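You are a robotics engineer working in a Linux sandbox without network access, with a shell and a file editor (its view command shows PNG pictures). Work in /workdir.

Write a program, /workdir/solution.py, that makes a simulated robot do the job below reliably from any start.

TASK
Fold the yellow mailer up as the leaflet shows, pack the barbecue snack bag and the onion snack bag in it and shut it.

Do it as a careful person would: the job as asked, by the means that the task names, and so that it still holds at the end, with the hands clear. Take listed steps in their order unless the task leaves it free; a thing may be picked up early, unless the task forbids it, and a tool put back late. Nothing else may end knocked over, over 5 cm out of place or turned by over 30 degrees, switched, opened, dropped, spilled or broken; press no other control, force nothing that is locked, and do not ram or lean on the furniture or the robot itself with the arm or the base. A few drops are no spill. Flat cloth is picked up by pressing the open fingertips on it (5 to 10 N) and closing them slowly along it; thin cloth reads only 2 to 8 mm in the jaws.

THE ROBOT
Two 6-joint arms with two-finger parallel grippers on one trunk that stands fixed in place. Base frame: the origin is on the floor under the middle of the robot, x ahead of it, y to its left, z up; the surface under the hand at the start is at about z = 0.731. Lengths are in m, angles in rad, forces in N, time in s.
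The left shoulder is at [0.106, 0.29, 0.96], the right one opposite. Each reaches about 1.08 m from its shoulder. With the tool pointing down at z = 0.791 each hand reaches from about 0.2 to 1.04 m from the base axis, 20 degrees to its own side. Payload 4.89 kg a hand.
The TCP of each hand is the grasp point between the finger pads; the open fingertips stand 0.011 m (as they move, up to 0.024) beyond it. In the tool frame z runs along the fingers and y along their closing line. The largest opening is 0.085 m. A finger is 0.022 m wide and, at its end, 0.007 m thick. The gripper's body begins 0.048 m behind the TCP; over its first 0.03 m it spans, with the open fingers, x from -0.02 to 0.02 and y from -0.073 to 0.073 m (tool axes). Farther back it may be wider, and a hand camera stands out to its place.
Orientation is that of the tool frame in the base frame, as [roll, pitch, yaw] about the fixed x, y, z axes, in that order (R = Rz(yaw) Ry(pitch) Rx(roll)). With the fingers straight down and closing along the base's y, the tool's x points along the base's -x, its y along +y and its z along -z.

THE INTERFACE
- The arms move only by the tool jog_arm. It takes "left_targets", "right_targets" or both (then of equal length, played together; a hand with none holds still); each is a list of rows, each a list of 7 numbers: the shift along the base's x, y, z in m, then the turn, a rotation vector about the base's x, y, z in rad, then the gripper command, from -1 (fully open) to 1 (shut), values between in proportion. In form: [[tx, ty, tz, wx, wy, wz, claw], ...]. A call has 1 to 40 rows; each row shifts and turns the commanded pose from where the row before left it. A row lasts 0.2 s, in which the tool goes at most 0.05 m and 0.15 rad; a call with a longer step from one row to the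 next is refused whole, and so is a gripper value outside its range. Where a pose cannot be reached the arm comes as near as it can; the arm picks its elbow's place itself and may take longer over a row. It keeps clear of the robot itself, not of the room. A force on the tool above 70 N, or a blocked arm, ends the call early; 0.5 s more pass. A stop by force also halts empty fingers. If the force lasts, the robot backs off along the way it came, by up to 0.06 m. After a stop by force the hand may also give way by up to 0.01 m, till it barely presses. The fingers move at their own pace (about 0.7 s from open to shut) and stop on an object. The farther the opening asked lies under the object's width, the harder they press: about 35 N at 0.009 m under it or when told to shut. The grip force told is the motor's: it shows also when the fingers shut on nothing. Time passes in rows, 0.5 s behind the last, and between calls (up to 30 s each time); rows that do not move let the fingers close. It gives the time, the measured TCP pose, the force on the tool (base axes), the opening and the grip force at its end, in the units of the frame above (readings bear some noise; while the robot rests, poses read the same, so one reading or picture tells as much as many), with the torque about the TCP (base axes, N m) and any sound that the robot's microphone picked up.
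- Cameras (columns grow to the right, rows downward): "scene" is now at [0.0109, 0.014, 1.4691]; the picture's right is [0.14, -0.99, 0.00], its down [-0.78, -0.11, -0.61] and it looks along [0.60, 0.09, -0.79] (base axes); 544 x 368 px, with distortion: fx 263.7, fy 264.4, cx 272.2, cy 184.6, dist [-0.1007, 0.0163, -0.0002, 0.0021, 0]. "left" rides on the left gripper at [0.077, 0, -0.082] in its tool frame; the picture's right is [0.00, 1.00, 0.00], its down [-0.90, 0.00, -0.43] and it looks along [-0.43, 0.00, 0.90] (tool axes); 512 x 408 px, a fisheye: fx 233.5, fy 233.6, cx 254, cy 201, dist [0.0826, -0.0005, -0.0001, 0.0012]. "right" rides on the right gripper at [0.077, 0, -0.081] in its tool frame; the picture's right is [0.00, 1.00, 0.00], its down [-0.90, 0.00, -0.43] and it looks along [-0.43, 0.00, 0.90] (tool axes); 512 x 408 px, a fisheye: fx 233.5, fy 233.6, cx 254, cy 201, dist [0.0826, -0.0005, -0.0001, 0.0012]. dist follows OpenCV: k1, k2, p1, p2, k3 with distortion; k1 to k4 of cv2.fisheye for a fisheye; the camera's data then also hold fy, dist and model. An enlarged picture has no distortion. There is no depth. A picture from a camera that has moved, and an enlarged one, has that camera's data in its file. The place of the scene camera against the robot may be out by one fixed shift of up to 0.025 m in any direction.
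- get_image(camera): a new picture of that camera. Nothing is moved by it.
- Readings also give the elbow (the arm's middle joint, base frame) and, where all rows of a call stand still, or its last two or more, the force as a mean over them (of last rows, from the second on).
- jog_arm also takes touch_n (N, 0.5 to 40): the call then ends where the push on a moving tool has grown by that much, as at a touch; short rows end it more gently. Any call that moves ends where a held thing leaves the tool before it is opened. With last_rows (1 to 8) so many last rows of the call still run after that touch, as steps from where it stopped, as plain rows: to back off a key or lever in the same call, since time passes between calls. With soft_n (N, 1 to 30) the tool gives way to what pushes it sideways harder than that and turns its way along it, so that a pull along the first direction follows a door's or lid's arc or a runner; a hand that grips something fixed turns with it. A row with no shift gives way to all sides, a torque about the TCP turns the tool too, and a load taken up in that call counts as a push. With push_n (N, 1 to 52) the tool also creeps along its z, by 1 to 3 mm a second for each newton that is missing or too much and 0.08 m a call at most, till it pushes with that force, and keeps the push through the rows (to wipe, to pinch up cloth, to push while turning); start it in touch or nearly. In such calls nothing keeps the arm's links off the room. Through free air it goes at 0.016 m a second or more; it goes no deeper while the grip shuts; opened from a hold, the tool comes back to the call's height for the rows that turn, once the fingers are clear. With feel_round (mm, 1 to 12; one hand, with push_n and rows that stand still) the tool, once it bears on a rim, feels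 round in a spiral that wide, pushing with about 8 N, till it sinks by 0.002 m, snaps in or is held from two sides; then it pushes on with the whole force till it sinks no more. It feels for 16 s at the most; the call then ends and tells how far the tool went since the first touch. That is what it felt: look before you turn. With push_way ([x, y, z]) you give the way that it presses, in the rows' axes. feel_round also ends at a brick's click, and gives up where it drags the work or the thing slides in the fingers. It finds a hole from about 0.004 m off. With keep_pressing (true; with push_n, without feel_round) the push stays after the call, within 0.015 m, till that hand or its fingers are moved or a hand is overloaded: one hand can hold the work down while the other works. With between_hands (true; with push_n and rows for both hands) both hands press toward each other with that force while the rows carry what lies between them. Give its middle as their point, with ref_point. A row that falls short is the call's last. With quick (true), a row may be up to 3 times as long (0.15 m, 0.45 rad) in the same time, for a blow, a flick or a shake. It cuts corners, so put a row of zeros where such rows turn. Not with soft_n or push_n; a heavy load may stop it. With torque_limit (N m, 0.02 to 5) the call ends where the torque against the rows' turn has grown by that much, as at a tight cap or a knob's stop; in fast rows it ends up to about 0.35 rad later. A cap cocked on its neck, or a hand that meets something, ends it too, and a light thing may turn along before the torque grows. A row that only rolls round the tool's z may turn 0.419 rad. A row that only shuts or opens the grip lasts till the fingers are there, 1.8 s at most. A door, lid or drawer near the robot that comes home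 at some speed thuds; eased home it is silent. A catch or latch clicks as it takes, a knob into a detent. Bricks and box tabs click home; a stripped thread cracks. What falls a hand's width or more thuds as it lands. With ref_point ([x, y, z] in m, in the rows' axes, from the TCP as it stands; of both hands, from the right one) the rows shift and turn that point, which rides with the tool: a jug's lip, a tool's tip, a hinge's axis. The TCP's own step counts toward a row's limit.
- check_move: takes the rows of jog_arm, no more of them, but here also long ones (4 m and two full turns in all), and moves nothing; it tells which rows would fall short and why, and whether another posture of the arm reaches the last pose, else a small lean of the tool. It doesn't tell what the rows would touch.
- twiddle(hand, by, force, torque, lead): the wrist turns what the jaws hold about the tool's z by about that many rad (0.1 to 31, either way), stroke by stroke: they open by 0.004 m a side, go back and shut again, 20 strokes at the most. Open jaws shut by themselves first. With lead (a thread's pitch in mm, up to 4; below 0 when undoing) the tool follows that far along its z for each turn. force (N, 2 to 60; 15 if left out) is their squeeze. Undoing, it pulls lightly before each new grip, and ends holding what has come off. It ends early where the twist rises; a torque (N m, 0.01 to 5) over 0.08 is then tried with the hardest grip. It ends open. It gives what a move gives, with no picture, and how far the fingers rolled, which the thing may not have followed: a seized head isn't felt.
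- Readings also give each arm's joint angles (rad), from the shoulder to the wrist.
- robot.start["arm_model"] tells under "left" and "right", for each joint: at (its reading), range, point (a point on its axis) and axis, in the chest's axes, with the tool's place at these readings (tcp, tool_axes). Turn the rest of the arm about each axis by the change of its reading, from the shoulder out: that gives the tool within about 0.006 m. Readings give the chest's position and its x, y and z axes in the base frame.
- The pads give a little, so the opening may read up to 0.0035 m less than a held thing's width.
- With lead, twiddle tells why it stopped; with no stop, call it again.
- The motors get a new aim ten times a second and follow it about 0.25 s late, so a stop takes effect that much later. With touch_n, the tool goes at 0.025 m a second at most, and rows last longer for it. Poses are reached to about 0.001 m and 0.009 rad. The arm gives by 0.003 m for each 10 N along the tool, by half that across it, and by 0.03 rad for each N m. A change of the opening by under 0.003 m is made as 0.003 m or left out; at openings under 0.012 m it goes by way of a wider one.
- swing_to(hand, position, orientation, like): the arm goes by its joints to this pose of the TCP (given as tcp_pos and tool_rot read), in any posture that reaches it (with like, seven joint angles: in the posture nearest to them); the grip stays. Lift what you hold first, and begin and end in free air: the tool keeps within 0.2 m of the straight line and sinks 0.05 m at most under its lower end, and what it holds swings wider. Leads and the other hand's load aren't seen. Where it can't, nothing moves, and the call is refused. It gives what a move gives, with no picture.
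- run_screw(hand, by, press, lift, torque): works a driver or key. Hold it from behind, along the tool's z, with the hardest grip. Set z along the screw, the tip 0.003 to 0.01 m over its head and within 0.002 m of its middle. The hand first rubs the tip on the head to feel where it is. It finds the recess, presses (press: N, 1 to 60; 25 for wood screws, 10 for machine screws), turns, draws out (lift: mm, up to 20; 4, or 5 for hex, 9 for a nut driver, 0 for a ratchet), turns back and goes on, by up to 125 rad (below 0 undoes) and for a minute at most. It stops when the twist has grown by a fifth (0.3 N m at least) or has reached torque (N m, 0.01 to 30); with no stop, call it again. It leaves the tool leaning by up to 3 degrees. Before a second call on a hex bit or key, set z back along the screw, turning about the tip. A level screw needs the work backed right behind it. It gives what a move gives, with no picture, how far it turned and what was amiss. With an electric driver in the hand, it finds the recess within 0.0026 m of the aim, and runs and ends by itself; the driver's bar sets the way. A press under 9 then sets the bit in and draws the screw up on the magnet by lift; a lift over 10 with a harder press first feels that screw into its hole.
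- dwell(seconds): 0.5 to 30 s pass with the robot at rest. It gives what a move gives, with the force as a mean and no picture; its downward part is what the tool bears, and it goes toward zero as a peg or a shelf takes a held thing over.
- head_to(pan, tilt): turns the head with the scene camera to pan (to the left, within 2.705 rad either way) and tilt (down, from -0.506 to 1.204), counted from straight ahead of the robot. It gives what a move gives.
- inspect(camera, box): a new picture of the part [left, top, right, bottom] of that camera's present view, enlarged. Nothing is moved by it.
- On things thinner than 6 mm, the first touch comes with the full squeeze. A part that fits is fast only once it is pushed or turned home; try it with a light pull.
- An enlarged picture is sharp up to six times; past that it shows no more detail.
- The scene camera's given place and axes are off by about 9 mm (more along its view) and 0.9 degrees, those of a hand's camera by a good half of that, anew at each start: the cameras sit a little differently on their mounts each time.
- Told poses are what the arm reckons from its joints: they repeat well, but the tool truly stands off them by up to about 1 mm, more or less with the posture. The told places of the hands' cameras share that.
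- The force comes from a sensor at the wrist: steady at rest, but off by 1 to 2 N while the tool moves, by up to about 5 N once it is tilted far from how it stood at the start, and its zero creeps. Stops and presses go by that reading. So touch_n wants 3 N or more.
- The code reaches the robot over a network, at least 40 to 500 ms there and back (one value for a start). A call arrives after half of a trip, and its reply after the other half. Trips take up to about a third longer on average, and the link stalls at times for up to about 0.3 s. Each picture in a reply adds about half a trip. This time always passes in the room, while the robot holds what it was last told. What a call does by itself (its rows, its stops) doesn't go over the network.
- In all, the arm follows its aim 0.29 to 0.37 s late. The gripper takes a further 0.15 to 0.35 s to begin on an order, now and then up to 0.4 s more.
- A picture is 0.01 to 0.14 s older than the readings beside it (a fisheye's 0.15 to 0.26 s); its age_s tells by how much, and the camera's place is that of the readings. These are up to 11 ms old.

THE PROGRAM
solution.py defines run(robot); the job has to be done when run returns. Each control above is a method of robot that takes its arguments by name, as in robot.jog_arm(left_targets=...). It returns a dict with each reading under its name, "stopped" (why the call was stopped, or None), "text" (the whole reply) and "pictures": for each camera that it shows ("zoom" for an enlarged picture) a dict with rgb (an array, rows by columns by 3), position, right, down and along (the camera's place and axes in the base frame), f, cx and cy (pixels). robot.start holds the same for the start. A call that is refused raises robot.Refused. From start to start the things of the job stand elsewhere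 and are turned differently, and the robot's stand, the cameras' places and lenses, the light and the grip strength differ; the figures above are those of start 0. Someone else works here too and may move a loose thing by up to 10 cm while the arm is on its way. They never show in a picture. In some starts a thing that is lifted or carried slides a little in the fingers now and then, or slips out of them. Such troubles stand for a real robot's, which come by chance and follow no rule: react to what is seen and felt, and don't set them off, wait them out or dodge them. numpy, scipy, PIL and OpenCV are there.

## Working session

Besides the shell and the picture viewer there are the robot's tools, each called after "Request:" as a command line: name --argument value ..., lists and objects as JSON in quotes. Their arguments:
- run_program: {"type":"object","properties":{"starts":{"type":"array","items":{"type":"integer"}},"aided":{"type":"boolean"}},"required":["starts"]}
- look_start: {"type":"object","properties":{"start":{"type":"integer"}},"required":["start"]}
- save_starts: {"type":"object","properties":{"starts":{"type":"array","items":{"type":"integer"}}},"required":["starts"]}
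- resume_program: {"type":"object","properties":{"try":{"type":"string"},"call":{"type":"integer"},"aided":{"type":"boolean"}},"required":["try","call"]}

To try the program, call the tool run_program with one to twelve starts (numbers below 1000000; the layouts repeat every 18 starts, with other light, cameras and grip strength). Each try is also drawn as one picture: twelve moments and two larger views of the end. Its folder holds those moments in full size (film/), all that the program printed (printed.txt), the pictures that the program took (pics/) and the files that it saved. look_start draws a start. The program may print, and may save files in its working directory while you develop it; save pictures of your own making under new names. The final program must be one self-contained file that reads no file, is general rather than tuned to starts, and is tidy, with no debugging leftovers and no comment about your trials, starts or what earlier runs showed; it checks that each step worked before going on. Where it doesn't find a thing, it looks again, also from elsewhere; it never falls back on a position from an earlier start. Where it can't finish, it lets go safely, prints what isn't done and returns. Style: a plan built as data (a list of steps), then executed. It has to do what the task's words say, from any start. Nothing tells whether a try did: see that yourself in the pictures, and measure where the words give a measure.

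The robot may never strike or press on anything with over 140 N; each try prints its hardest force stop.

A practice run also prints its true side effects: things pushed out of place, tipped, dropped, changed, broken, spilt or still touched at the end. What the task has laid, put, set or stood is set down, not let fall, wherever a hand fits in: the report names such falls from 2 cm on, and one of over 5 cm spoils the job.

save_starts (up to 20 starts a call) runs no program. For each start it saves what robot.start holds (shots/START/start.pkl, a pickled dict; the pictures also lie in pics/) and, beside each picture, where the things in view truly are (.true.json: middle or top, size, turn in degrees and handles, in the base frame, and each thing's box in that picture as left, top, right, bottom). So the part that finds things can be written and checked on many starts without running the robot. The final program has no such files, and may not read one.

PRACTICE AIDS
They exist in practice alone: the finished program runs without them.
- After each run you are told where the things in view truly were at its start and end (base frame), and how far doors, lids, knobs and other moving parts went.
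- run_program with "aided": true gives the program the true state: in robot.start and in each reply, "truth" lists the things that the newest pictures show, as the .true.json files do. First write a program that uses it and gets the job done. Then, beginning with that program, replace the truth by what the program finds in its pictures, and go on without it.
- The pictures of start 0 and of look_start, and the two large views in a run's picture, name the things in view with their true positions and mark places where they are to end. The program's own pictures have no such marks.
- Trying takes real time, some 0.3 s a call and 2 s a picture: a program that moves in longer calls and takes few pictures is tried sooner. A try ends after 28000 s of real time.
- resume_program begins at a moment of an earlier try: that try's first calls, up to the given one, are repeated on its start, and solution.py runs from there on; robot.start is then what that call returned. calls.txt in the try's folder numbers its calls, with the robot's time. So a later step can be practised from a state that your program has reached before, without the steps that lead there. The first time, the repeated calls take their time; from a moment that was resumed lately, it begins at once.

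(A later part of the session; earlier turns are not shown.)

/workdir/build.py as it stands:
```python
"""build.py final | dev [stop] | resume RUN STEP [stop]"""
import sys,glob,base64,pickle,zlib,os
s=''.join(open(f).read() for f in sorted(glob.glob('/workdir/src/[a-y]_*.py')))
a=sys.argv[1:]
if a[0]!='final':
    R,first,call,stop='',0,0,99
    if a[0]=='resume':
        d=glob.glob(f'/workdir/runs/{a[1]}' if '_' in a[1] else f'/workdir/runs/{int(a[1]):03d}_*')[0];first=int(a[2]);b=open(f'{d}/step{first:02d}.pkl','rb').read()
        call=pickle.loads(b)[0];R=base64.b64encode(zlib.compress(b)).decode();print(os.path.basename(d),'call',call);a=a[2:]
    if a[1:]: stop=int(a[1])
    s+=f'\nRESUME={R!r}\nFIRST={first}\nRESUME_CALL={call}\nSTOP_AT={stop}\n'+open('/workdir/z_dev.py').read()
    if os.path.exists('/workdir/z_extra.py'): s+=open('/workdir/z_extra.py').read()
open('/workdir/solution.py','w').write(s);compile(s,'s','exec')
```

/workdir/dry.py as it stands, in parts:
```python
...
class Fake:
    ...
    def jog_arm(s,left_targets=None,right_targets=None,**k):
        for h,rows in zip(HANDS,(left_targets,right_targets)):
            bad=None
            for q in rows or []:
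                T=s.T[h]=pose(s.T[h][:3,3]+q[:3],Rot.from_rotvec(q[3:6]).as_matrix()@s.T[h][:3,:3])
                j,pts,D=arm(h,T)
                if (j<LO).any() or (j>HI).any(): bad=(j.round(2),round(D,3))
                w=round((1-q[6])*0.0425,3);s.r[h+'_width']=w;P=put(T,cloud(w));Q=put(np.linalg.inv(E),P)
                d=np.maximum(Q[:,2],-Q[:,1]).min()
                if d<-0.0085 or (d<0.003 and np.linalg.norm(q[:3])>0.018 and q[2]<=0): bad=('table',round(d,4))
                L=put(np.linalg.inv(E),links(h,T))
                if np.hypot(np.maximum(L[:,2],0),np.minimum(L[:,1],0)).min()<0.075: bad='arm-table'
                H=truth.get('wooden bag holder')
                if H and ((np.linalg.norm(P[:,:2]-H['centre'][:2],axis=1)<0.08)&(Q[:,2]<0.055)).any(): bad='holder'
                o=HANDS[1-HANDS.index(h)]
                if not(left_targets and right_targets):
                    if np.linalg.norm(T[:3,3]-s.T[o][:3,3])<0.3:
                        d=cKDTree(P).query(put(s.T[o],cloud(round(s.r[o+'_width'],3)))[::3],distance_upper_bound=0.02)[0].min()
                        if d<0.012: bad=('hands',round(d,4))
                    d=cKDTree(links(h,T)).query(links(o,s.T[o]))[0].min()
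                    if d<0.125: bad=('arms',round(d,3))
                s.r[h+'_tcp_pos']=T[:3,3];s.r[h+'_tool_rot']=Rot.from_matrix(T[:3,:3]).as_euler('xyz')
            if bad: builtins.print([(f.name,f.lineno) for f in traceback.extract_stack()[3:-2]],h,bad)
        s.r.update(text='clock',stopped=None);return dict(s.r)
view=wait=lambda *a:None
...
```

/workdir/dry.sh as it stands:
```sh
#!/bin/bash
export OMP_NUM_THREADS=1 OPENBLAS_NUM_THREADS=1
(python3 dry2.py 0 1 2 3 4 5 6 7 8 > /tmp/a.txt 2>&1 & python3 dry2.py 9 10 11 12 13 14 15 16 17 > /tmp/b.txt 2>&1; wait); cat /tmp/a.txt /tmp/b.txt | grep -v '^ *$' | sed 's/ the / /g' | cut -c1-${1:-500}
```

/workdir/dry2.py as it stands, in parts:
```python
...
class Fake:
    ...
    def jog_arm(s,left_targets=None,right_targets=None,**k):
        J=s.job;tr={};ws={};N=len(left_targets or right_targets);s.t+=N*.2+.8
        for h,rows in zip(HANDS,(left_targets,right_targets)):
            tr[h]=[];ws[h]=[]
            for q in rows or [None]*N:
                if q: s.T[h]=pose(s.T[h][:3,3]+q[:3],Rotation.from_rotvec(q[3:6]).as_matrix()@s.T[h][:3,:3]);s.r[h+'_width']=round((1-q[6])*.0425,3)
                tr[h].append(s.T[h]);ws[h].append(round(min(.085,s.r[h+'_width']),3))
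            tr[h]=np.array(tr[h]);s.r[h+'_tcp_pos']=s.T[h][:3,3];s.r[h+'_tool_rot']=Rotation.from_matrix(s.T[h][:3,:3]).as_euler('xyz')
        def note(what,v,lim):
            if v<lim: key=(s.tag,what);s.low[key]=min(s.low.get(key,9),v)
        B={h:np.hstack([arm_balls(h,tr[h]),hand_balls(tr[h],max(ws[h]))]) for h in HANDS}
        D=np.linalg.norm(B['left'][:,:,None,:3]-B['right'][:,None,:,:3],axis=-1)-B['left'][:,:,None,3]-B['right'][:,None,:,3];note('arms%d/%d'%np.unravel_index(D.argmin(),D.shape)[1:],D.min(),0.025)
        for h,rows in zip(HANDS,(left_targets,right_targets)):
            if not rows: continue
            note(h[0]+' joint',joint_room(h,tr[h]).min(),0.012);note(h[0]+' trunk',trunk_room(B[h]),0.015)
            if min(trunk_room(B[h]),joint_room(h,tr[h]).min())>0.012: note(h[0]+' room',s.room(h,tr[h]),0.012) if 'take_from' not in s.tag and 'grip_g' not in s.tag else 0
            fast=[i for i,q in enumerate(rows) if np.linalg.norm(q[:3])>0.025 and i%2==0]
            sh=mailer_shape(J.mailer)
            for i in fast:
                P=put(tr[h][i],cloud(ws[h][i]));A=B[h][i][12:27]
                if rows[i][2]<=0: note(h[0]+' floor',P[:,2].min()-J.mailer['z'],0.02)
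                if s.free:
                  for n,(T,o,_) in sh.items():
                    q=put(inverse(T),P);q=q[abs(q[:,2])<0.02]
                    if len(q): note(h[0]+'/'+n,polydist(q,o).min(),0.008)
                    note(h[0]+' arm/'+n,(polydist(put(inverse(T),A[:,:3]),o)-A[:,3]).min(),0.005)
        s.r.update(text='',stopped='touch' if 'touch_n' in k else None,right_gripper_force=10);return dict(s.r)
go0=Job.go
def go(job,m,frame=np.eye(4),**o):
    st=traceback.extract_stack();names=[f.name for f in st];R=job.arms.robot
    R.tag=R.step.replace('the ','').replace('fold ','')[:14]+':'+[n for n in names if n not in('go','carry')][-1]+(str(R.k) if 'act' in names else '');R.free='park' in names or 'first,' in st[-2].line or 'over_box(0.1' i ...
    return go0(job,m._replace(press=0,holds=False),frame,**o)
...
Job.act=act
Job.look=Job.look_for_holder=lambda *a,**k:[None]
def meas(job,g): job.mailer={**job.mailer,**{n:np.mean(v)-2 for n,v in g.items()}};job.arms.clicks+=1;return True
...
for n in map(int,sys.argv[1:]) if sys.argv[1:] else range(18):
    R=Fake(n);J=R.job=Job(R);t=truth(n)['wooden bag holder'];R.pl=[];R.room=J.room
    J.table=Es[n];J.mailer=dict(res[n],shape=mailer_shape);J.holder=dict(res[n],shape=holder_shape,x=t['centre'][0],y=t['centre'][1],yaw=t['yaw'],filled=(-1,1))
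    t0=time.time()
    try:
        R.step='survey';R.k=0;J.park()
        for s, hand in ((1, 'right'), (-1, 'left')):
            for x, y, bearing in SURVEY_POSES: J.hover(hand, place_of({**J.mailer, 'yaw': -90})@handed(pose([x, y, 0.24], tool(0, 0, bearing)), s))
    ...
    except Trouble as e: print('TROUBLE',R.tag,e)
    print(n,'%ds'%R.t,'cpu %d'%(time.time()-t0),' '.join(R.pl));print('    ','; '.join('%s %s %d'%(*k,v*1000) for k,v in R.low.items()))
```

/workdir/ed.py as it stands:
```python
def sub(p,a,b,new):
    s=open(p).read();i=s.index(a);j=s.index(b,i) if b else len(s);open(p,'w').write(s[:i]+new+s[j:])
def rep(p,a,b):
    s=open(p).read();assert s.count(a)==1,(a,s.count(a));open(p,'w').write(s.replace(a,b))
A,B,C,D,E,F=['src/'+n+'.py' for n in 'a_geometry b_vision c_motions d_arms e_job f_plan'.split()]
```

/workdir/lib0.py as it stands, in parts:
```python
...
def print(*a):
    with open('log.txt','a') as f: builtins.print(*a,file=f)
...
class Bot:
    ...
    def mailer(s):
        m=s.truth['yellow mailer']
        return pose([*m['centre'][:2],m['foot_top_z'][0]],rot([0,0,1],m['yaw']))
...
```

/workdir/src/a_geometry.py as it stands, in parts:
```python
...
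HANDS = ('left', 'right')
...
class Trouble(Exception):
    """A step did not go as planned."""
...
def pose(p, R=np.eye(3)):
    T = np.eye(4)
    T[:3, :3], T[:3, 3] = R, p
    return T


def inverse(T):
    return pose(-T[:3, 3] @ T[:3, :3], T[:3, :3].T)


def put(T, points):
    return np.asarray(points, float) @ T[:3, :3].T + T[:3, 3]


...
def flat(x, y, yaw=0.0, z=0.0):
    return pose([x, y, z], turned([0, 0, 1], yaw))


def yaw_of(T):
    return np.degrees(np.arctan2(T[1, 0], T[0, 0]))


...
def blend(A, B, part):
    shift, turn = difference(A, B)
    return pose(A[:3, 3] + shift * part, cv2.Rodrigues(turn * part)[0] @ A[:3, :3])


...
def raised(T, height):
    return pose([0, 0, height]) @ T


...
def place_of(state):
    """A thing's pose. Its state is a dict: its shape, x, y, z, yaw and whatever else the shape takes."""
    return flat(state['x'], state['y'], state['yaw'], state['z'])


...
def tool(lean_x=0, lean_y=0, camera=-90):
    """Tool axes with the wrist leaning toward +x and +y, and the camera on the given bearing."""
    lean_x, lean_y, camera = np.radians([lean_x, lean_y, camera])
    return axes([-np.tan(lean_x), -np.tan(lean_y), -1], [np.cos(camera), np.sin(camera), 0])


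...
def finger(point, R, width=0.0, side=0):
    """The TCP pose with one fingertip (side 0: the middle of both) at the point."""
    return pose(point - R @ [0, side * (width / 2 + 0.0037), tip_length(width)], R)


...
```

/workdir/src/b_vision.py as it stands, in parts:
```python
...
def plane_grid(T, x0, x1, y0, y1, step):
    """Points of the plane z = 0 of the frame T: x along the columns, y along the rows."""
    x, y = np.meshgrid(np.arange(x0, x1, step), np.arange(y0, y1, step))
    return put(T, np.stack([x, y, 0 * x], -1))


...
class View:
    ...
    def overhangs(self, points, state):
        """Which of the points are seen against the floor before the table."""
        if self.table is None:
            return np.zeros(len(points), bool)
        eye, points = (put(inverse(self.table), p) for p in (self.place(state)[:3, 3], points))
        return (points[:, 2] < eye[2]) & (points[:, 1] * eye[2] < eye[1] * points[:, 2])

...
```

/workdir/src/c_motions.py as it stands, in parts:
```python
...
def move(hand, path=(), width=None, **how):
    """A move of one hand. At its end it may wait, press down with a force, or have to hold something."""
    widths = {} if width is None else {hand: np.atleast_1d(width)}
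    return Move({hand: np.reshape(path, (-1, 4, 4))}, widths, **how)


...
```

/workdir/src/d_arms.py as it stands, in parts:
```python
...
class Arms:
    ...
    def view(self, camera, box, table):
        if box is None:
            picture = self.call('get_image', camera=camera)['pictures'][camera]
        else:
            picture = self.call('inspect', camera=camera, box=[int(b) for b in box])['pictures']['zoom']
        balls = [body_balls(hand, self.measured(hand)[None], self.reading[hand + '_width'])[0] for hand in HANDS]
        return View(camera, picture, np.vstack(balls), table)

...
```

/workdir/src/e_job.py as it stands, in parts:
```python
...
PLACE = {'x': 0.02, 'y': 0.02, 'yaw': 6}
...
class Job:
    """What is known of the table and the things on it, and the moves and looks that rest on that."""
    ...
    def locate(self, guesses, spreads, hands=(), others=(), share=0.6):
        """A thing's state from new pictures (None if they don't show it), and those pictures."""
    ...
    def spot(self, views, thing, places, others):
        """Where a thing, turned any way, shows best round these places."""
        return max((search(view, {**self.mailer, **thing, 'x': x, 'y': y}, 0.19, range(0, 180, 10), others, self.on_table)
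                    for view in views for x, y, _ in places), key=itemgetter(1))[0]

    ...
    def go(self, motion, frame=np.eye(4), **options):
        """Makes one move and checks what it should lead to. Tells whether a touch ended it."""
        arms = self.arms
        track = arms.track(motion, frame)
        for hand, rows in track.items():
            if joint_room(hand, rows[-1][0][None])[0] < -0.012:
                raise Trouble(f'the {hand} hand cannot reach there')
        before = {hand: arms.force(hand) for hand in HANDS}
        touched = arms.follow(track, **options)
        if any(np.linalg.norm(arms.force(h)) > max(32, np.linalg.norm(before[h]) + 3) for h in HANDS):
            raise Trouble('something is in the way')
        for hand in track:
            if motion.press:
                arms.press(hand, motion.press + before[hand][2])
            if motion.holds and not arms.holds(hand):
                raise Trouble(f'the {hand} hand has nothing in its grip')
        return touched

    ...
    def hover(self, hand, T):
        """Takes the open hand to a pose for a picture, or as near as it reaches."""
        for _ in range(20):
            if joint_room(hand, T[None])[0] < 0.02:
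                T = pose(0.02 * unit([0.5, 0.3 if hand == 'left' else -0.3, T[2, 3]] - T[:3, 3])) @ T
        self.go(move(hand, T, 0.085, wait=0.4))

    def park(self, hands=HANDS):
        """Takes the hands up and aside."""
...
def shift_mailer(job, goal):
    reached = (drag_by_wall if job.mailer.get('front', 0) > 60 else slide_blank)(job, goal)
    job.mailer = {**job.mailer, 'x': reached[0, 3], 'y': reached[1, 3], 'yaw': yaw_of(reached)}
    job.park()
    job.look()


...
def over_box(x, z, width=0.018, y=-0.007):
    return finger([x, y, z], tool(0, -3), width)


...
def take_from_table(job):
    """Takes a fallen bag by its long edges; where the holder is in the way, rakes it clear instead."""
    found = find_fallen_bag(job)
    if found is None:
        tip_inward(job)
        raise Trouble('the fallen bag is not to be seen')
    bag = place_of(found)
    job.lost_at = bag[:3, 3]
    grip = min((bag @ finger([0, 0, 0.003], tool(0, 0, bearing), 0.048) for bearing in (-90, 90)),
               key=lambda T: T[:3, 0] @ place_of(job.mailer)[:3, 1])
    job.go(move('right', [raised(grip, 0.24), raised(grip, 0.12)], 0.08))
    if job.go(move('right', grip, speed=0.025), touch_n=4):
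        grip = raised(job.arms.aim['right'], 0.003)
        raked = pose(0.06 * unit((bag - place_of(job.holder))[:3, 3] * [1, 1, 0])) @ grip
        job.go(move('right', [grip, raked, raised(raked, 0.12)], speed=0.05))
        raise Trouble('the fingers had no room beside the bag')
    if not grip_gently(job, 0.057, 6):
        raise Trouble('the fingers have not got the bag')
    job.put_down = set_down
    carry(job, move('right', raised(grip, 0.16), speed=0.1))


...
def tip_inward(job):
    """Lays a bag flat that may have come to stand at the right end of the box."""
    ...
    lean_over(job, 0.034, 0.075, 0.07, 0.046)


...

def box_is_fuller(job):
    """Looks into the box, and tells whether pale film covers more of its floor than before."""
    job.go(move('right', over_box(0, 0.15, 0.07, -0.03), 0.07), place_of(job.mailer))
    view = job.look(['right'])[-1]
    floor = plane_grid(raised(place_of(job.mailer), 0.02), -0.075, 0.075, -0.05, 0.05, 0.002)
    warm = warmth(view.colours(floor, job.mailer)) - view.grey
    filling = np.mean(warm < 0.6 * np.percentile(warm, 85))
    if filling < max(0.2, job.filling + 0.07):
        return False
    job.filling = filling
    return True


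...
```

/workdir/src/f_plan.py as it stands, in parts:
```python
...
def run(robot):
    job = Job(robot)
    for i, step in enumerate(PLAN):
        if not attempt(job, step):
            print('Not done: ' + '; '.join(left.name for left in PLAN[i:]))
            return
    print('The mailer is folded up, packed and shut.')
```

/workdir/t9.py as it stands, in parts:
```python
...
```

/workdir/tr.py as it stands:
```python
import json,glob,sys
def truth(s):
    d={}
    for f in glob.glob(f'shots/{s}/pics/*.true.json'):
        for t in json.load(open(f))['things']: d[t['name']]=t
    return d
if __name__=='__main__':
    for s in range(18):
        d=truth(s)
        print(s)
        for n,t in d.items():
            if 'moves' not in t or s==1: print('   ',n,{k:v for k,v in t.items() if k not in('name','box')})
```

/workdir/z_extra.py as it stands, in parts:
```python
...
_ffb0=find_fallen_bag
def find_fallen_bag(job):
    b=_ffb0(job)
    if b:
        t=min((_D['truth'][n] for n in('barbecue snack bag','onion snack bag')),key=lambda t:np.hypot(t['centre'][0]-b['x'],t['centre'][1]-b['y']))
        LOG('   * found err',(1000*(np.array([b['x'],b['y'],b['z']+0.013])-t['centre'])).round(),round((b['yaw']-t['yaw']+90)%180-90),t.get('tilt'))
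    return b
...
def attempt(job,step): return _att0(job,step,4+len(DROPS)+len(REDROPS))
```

```bash
cd /workdir && cat > /tmp/e.py <<'E'
exec(open('ed.py').read())
sub(E,"def find_fallen_bag","    grip = min((bag @",'''def make_room(job):
    """Takes the box away from where the lost bag is thought to be. Tells whether that was needed."""
    M, along = place_of(job.mailer), job.table[:3, 0]
    apart = (job.lost_at - M[:3, 3]) @ along
    if abs(apart) < 0.21:
        shift_mailer(job, pose(along * np.copysign(min(0.1, 0.25 - abs(apart)), -apart)) @ M)
    return abs(apart) < 0.21


def find_fallen_bag(job):
    """The bag's pose, from looks round where it was lost and then from right above it."""
    thing, others = {'shape': lying_bag_shape, 'contrast': 0.25}, [job.mailer, job.holder]
    below = flat(*job.lost_at[:2], yaw_of(job.table), job.mailer['z'])
    views = [job.view('scene', job.mailer, plane_grid(below, -0.2, 0.21, -0.2, 0.21, 0.2).reshape(-1, 3))]
    job.hover('right', below @ pose([0, 0, 0.26], tool()))
    bag = job.spot([*views, job.view('right', job.mailer)], thing, [job.lost_at], others)
    job.hover('right', pose(put(place_of(bag), [0, 0, 0.26]), below[:3, :3] @ tool()))
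    bag = job.locate([bag], {**PLACE, 'z': 0.01}, ['right'], others, 0.35)[0]
    if bag is None:
        tip_inward(job)
        raise Trouble('the fallen bag is not to be seen')
    job.lost_at = place_of(bag)[:3, 3]
    return place_of(bag)


def take_from_table(job):
    """Takes a fallen bag by its long edges; where the holder is in the way, rakes it clear instead."""
    make_room(job)
    bag = find_fallen_bag(job)
    if make_room(job):
        bag = find_fallen_bag(job)
''')
rep(E,"def box_is_fuller",'''def put_aside(job):
    """Sets the bag in the hand down on the table, between the box and the holder."""
    T = finger(blend(place_of(job.mailer), place_of(job.holder), 0.6)[:3, 3], job.table[:3, :3] @ tool(0, -10))
    job.go(move('right', raised(T, 0.22)))
    job.go(move('right', T, speed=0.025), touch_n=3)
    job.go(move('right', width=0.075, wait=0.6))
    job.park()


def box_is_fuller''')
rep(E,'''        arms = self.arms
        for hand in sorted(HANDS, key=arms.holds):''','''        if self.table is None:
            return
        arms = self.arms
        for hand in sorted(HANDS, key=arms.holds):''')
rep(F,"tries=4","tries=6")
rep(F,'''        if not attempt(job, step):
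''','''        if not attempt(job, step):
            if job.put_down:
                with suppress(Trouble):
                    put_aside(job)
''')
E
python3 /tmp/e.py; mv z_extra.py old/x_drops.py
python3 - <<'E'
exec(open('/workdir/ed.py').read())
p='/workdir/dry2.py'
rep(p,"Job.look=Job.look_for_holder=lambda *a,**k:[None]","""Job.look_for_holder=lambda *a,**k:[None,None]
def look(job,hands=(),guesses=({},)): job.mailer={**job.mailer,**guesses[0]};job.arms.clicks=2
Job.look=look;box_is_fuller=lambda job:job.go(move('right', over_box(0, 0.15, 0.07, -0.03), 0.07), place_of(job.mailer)) or True""")
rep(p,"    R=Fake(n);J=R.job=Job(R);t=truth(n)['wooden bag holder']","    N=n;n=N%18;R=Fake(n);J=R.job=Job(R);t=truth(n)['wooden bag holder']")
rep(p,"    t0=time.time()\n","""    t0=time.time()
    d=np.subtract(truth(N)['yellow mailer']['centre'],truth(n)['yellow mailer']['centre']);J.table=pose(d)@J.table;n=N
    for q in(J.mailer,J.holder): q['x']+=d[0];q['y']+=d[1];q['z']+=d[2]
""")
E
python3 - <<'E'
import os,numpy as np
from tr import truth
for s in sorted(int(x) for x in os.listdir('shots')):
    a,b=truth(s)['yellow mailer'],truth(s%18)['yellow mailer']
    if s<18 or abs(a['centre'][0]-b['centre'][0])>.002: print(s,a['centre'][:2],a['yaw'],truth(s)['wooden bag holder']['centre'][:2],end=' | ')
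E
```

```text
0 [0.519, 0.26] -25.0 [0.611, -0.02] | 1 [0.578, 0.194] -92.0 [0.631, -0.088] | 2 [0.688, -0.054] -110.0 [0.554, -0.392] | 3 [0.744, -0.02] -153.0 [0.631, -0.312] | 4 [0.637, 0.327] -80.0 [0.702, -0.056] | 5 [0.576, 0.213] -23.0 [0.711, -0.052] | 6 [0.712, 0.141] -157.0 [0.662, -0.245] | 7 [0.51, 0.191] -106.0 [0.477, -0.143] | 8 [0.79, 0.194] -140.0 [0.655, -0.185] | 9 [0.584, 0.203] -128.0 [0.581, -0.137] | 10 [0.619, 0.138] 148.0 [0.653, -0.193] | 11 [0.587, 0.275] -106.0 [0.617, -0.149] | 12 [0.679, -0.007] -142.0 [0.579, -0.342] | 13 [0.649, 0.031] -105.0 [0.642, -0.266] | 14 [0.515, 0.271] -100.0 [0.535, -0.061] | 15 [0.639, 0.017] -149.0 [0.469, -0.378] | 16 [0.621, 0.063] -23.0 [0.667, -0.275] | 17 [0.522, 0.227] -92.0 [0.522, -0.122] | 113 [0.693, 0.134] -23.0 [0.828, -0.131] | 
```

Request:
save_starts --starts '[21,27,116,117,118,119,120,121,122,123,124,125,126,127,128,129,130,131,132,133]'

```text
shots/21: start.pkl, pics/000_scene.true.json, pics/000_right.true.json, pics/000_left.true.json
shots/27: start.pkl, pics/000_scene.true.json, pics/000_right.true.json, pics/000_left.true.json
shots/116: start.pkl, pics/000_scene.true.json, pics/000_right.true.json, pics/000_left.true.json
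shots/117: start.pkl, pics/000_scene.true.json, pics/000_right.true.json, pics/000_left.true.json
shots/118: start.pkl, pics/000_scene.true.json, pics/000_right.true.json, pics/000_left.true.json
shots/119: start.pkl, pics/000_scene.true.json, pics/000_right.true.json, pics/000_left.true.json
shots/120: start.pkl, pics/000_scene.true.json, pics/000_right.true.json, pics/000_left.true.json
shots/121: start.pkl, pics/000_scene.true.json, pics/000_right.true.json, pics/000_left.true.json
shots/122: start.pkl, pics/000_scene.true.json, pics/000_right.true.json, pics/000_left.true.json
shots/123: start.pkl, pics/000_scene.true.json, pics/000_right.true.json, pics/000_left.true.json
shots/124: start.pkl, pics/000_scene.true.json, pics/000_right.true.json, pics/000_left.true.json
shots/125: start.pkl, pics/000_scene.true.json, pics/000_right.true.json, pics/000_left.true.json
shots/126: start.pkl, pics/000_scene.true.json, pics/000_right.true.json, pics/000_left.true.json
shots/127: start.pkl, pics/000_scene.true.json, pics/000_right.true.json, pics/000_left.true.json
shots/128: start.pkl, pics/000_scene.true.json, pics/000_right.true.json, pics/000_left.true.json
shots/129: start.pkl, pics/000_scene.true.json, pics/000_right.true.json, pics/000_left.true.json
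shots/130: start.pkl, pics/000_scene.true.json, pics/000_right.true.json, pics/000_left.true.json
shots/131: start.pkl, pics/000_scene.true.json, pics/000_right.true.json, pics/000_left.true.json
shots/132: start.pkl, pics/000_scene.true.json, pics/000_right.true.json, pics/000_left.true.json
shots/133: start.pkl, pics/000_scene.true.json, pics/000_right.true.json, pics/000_left.true.json
```

```bash
cd /workdir && python3 - <<'E'
import os,numpy as np
from tr import truth
for s in sorted(int(x) for x in os.listdir('shots')):
    a,b=truth(s)['yellow mailer'],truth(s%18)['yellow mailer']
    if abs(a['centre'][0]-b['centre'][0])>.002: print(s,s%18,a['centre'][:2],a['yaw'],b['yaw'],truth(s)['wooden bag holder']['centre'][:2],end=' | ')
E
python3 t9.py 21 27 $(seq 116 133) | tr '\n' ';'
```

```text
21 3 0.91 [198.8 198.8  -0.5  -0.5];27 9 0.88 [-154.5 -152.5   -0.5   -0.3];116 8 0.9 [-10.  -10.    0.   -0.1];117 9 0.9 [-150.5 -150.5   -1.5   -1.7];118 10 0.81 [-1.9 -1.9  1.   0.7];119 11 0.89 [-6.5 -6.5  0.5  0.5];120 12 0.93 [2.  2.  2.  1.8];121 13 0.95 [ 2.2  0.2 -0.5 -0.7];122 14 0.91 [-1.8  0.2  0.5  0.5];123 15 0.9 [-2.1 -2.1  0.   0.2];124 16 0.85 [-9.6 -9.6 -1.  -0.9];125 17 0.93 [-1.9 -1.9  0.  -0.2];126 0 0.92 [ 2.3  0.3 -1.  -1. ];127 1 0.9 [ 1.7  1.7 -0.5 -0.7];128 2 0.93 [-9.6 -7.6  0.   0.2];129 3 0.85 [-5.7 -5.7  0.   0. ];130 4 0.92 [-2.3 -0.3  0.   0.1];131 5 0.86 [-5.7 -3.7 -0.5 -0.4];132 6 0.83 [-2.3 -2.3 -0.5 -0.5];133 7 0.89 [-2.2 -2.2  0.  -0.1];Traceback (most recent call last):
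  File "<stdin>", line 5, in <module>
KeyError: 'wooden bag holder'
```

```bash
cd /workdir && python3 - <<'E'
import os,numpy as np
from tr import truth
for s in sorted(int(x) for x in os.listdir('shots')):
    a,b=truth(s)['yellow mailer'],truth(s%18)['yellow mailer']
    if abs(a['centre'][0]-b['centre'][0])>.002: print(s,s%18,a['centre'][:2],a['yaw'],b['yaw'],end=' | ')
E
sed -i 's/dry2.py 0 1 2 3 4 5 6 7 8 /dry2.py 0 1 2 3 4 5 6 7 8 21 113 /; s/16 17 >/16 17 27 >/' dry.sh; time ./dry.sh 420
```

```text
21 3 [0.582, 0.17] -153.0 -153.0 | 27 9 [0.711, 0.075] -128.0 -128.0 | 113 5 [0.693, 0.134] -23.0 -23.0 | 117 9 [0.711, 0.075] -128.0 -128.0 | TROUBLE pack barbecue :take_from_holder fingers have not got bag
0 437s cpu 6 0.32,0.09,0 | 0.41,0.21,-138 | 0.48,0.17,0 | | 0.36,0.09,-16 | | | | 0.30,0.17,-16
     raise front wa:slide_blank l trunk 12
TROUBLE pack barbecue :take_from_holder fingers have not got bag
1 414s cpu 4 0.38,0.10,0 | 0.41,0.21,-138 | 0.45,0.13,-8 | | 0.33,0.09,-32 | | | |
TROUBLE pack barbecue :take_from_holder fingers have not got bag
2 409s cpu 4 0.38,0.09,0 | 0.53,0.16,-124 | 0.54,0.09,-8 | | 0.54,0.09,16 | | | |
TROUBLE pack barbecue :take_from_holder fingers have not got bag
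3 431s cpu 5 0.32,0.09,0 | 0.50,0.16,-124 | 0.33,0.09,-8 | | 0.54,0.09,16 | | | | 0.45,0.09,16
TROUBLE pack barbecue :take_from_holder fingers have not got bag
4 428s cpu 5 0.38,0.09,0 | 0.41,0.21,-138 | 0.51,0.13,-8 | | 0.42,0.09,-24 | | | | 0.36,0.09,-24
TROUBLE pack barbecue :take_from_holder fingers have not got bag
5 435s cpu 5 0.37,0.10,0 | 0.41,0.23,-145 | 0.51,0.17,0 | | 0.48,0.09,-8 | | | | 0.33,0.17,-8
TROUBLE pack barbecue :take_from_holder fingers have not got bag
6 415s cpu 4 0.38,0.10,0 | 0.44,0.16,-124 | 0.45,0.09,-16 | | 0.39,0.09,-24 | | | |
TROUBLE pack barbecue :take_from_holder fingers have not got bag
7 429s cpu 5 0.38,0.09,0 | 0.53,0.21,-138 | 0.45,0.13,-8 | | 0.54,0.09,16 | | | | 0.42,0.13,-8
TROUBLE pack barbecue :take_from_holder fingers have not got bag
8 463s cpu 8 0.41,0.10,0 | 0.47,0.16,-124 | 0.45,0.09,0 | | 0.45,0.09,16 | 0.39,0.09,24 | 0.45,0.09,-8 | | 0.36,0.09,-8
TROUBLE pack barbecue :take_from_holder fingers have not got bag
21 437s cpu 7 0.32,0.10,0 | 0.50,0.21,-138 | 0.39,0.13,-8 | | 0.48,0.09,24 | | | | 0.39,0.13,0
TROUBLE pack barbecue :take_from_holder fingers have not got bag
113 399s cpu 2 0.37,0.09,0 | 0.41,0.19,-131 | 0.42,0.09,-16 | | | | | |
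TROUBLE pack barbecue :take_from_holder fingers have not got bag
9 413s cpu 4 0.32,0.10,0 | 0.47,0.16,-124 | 0.33,0.09,-16 | | 0.33,0.09,-24 | | | |
TROUBLE pack barbecue :take_from_holder fingers have not got bag
10 468s cpu 6 0.36,0.16,-105 0.39,0.16,-89 0.53,0.15,-54 0.47,0.09,0 | 0.47,0.21,-138 | 0.48,0.09,-16 | | 0.42,0.09,-24 | | | |
     raise front wa:park r joint -21; raise front wa:act4 l room 10; raise front wa:slide_blank l room 10
TROUBLE pack barbecue :take_from_holder fingers have not got bag
11 416s cpu 4 0.32,0.09,0 | 0.53,0.21,-138 | 0.54,0.13,-8 | | 0.39,0.09,-32 | | | |
TROUBLE pack barbecue :take_from_holder fingers have not got bag
12 412s cpu 4 0.35,0.10,0 | 0.53,0.16,-124 | 0.51,0.09,-8 | | 0.54,0.09,16 | | | |
     raise front wa:act1 l room 11; raise front wa:slide_blank l room 11
TROUBLE pack barbecue :take_from_holder fingers have not got bag
13 394s cpu 2 0.38,0.09,0 | 0.41,0.16,-124 | 0.42,0.09,-16 | | | | | |
TROUBLE pack barbecue :take_from_holder fingers have not got bag
14 451s cpu 7 0.32,0.09,0 | 0.47,0.21,-138 | 0.45,0.17,-8 | 0.54,0.17,0 | 0.33,0.09,-32 | | | | 0.30,0.17,-24
     raise front wa:act3 r trunk 9; raise back wal:act3 r trunk 13; left front ear:act3 l trunk 8; right back ear:act2 r room 7
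TROUBLE pack barbecue :take_from_holder fingers have not got bag
15 413s cpu 4 0.53,0.10,0 | 0.53,0.16,-124 | 0.54,0.09,-16 | | 0.54,0.09,16 | | | |
TROUBLE pack barbecue :take_from_holder fingers have not got bag
16 403s cpu 2 0.53,0.10,0 | 0.41,0.19,-131 | 0.42,0.09,-16 | | | | | |
TROUBLE pack barbecue :take_from_holder fingers have not got bag
17 430s cpu 5 0.44,0.09,0 | 0.44,0.21,-138 | 0.54,0.17,0 | | 0.54,0.13,16 | | | | 0.36,0.17,-16
     raise front wa:act3 arms1/25 14; raise front wa:act3 arms0/23 15; raise front wa:act3 r trunk 9; raise back wal:act3 r trunk 14
TROUBLE pack barbecue :take_from_holder fingers have not got bag
27 410s cpu 4 0.32,0.09,0 | 0.41,0.16,-124 | 0.36,0.09,-8 | | 0.39,0.09,-16 | | | |
real	1m0.968s
user	1m45.817s
sys	0m1.139s
```

```bash
cd /workdir && python3 - <<'E'
exec(open('/workdir/ed.py').read())
p='/workdir/dry2.py'
rep(p,"stopped='touch' if 'touch_n' in k else None","stopped=None")
rep(p,"    d=np.subtract(truth(N)['yellow mailer']['centre'],truth(n)['yellow mailer']['centre']);","""    if N<1000: d=np.subtract(truth(N)['yellow mailer']['centre'],truth(n)['yellow mailer']['centre'])
    else:
        g=np.random.default_rng(N);mid=(place_of(J.mailer)+place_of(J.holder))[:3,3]/2
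        d=np.array([g.uniform(.36,.57)+put(inverse(J.table),[0,0,0])[1],g.uniform(-.25,.17)-mid[1],0])
    R.pl.append('[e%.2f m%.2f,%.2f]'%(-put(inverse(pose(d)@J.table),[0,0,0])[1],J.mailer['x']+d[0],J.mailer['y']+d[1]))
    """)
s=open(p).read();s=s[:s.index("    print(n,'%ds'%R.t")]+"""    low={k:v for k,v in R.low.items() if v<0.008}
    print(n,'%ds'%R.t,R.pl[0],sum(',' in x for x in R.pl[1:]),'; '.join('%s %s %d'%(*k,v*1000) for k,v in low.items()),' '.join(R.pl[1:]) if low and min(low.values())<0 else '')
"""
open(p,'w').write(s)
E
cat > dry.sh <<'E'
#!/bin/bash
export OMP_NUM_THREADS=1 OPENBLAS_NUM_THREADS=1
echo ${@:-$(seq 0 17) 21 27 113} | xargs -n 6 -P 2 sh -c 'python3 dry2.py "$@" > /tmp/dry_$1.txt 2>&1' _ ; cat /tmp/dry_*.txt | sed 's/ the / /g' | cut -c1-400; rm /tmp/dry_*.txt
E
./dry.sh | grep -v '\] [0-9]* *$'; ./dry.sh $(seq 1008 1061) | grep -v '\] [0-9]* *$'
```

```text
14 635s [e0.37 m0.52,0.27] 6 right back ear:act2 r room 7 
10 658s [e0.46 m0.62,0.14] 7 raise front wa:park r joint -21 0.36,0.16,-105 0.39,0.16,-89 0.53,0.15,-54 0.47,0.09,0 | 0.47,0.21,-138 | 0.48,0.09,-16 | | 0.42,0.09,-24 | | | | | | | | | |
1017 668s [e0.54 m0.75,0.26] 8 raise back wal:act3 r joint -7; pack barbecue :park r joint 1 0.32,0.09,0 | 0.41,0.16,-124 | 0.39,0.09,8 | | 0.33,0.09,-8 | 0.36,0.09,16 | 0.27,0.09,-8 | | | 0.27,0.09,16 | 0.27,0.09,8 | | | |
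1018 656s [e0.48 m0.65,0.11] 7 raise front wa:park r joint -24 0.36,0.16,-105 0.39,0.16,-89 0.53,0.15,-54 0.53,0.10,0 | 0.53,0.19,-131 | 0.54,0.09,-16 | | | | | | 0.48,0.09,-16 | | | | | |
1022 684s [e0.36 m0.51,0.30] 9 raise back wal:park arms6/23 4 
1023 664s [e0.35 m0.64,0.33] 7 raise front wa:act3 arms3/23 -4; raise back wal:act3 r room 7 0.32,0.09,0 | 0.44,0.23,-145 | 0.36,0.13,-8 | | 0.45,0.09,24 | 0.54,0.09,8 | 0.42,0.13,24 | | 0.36,0.09,-8 | | | | | |
1029 665s [e0.48 m0.74,0.24] 7 raise back wal:act3 r joint -3; right back ear:act3 r room -2; roll right sid:act2 l joint -2 0.32,0.10,0 | 0.41,0.19,-131 | 0.36,0.09,0 | | 0.39,0.09,-8 | 0.36,0.13,16 | 0.27,0.09,-24 | | 0.27,0.09,-16 | | | | | |
1030 608s [e0.33 m0.55,-0.05] 4 raise back wal:act2 l trunk 5; raise back wal:park l trunk 2; left front ear:act3 l trunk -3 0.47,0.09,0 | 0.41,0.16,-124 | 0.36,0.09,-8 | | 0.51,0.17,-8 | | | | | | | | | |
1031 601s [e0.52 m0.63,0.28] 4 raise front wa:act1 r joint -2 0.32,0.10,0 | 0.41,0.19,-131 | 0.39,0.09,-16 | | | | | | 0.27,0.09,-16 | | | | | |
1033 655s [e0.53 m0.67,0.28] 7 raise back wal:act3 r joint -6; roll right sid:act2 l joint 3 0.35,0.09,0 | 0.44,0.16,-124 | 0.39,0.09,-8 | | 0.39,0.09,-16 | 0.39,0.09,16 | 0.36,0.09,-24 | | 0.27,0.09,-24 | | | | | |
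1034 608s [e0.60 m0.82,0.01] 5 left front ear:act1 l joint 3 
TROUBLE raise front wa:slide_blank right hand cannot reach there
1036 53s [e0.42 m0.58,0.25] 1 raise front wa:park r joint -9 0.36,0.16,-105
1041 619s [e0.52 m0.75,0.12] 5 left front ear:act1 l joint -6 0.44,0.10,0 | 0.53,0.21,-138 | 0.45,0.09,0 | | 0.54,0.09,16 | | | | 0.45,0.09,8 | | | | | |
1043 619s [e0.37 m0.55,-0.03] 5 raise front wa:act3 r trunk 5; left front ear:park arms29/38 3 
1046 666s [e0.31 m0.56,0.26] 7 raise front wa:act3 arms2/23 -4; raise front wa:act3 arms1/23 2 0.32,0.10,0 | 0.47,0.23,-145 | 0.48,0.17,8 | | 0.45,0.09,24 | 0.54,0.09,8 | 0.45,0.13,24 | | 0.33,0.13,-16 | | | | | |
1054 681s [e0.37 m0.53,0.25] 8 raise front wa:park r joint -33; raise front wa:act4 arms5/21 -14; raise front wa:act4 arms3/21 2 0.36,0.16,-105 0.39,0.16,-89 0.53,0.15,-54 0.35,0.10,0 | 0.53,0.19,-131 | 0.48,0.17,0 | | 0.33,0.09,-24 | | | | 0.36,0.13,-24 | | | | | |
1058 622s [e0.32 m0.52,-0.02] 5 raise back wal:act2 l joint 0; raise back wal:act2 l trunk -12; raise back wal:act3 r joint 1; raise back wal:act3 r trunk -10; raise back wal:act3 l trunk 7 0.38,0.10,0 | 0.47,0.23,-145 | 0.33,0.17,0 | | 0.48,0.13,-16 | | | | 0.42,0.17,-16 | | | | | |
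```

```bash
cd /workdir && python3 build.py dev
```

```text
(no output)
```

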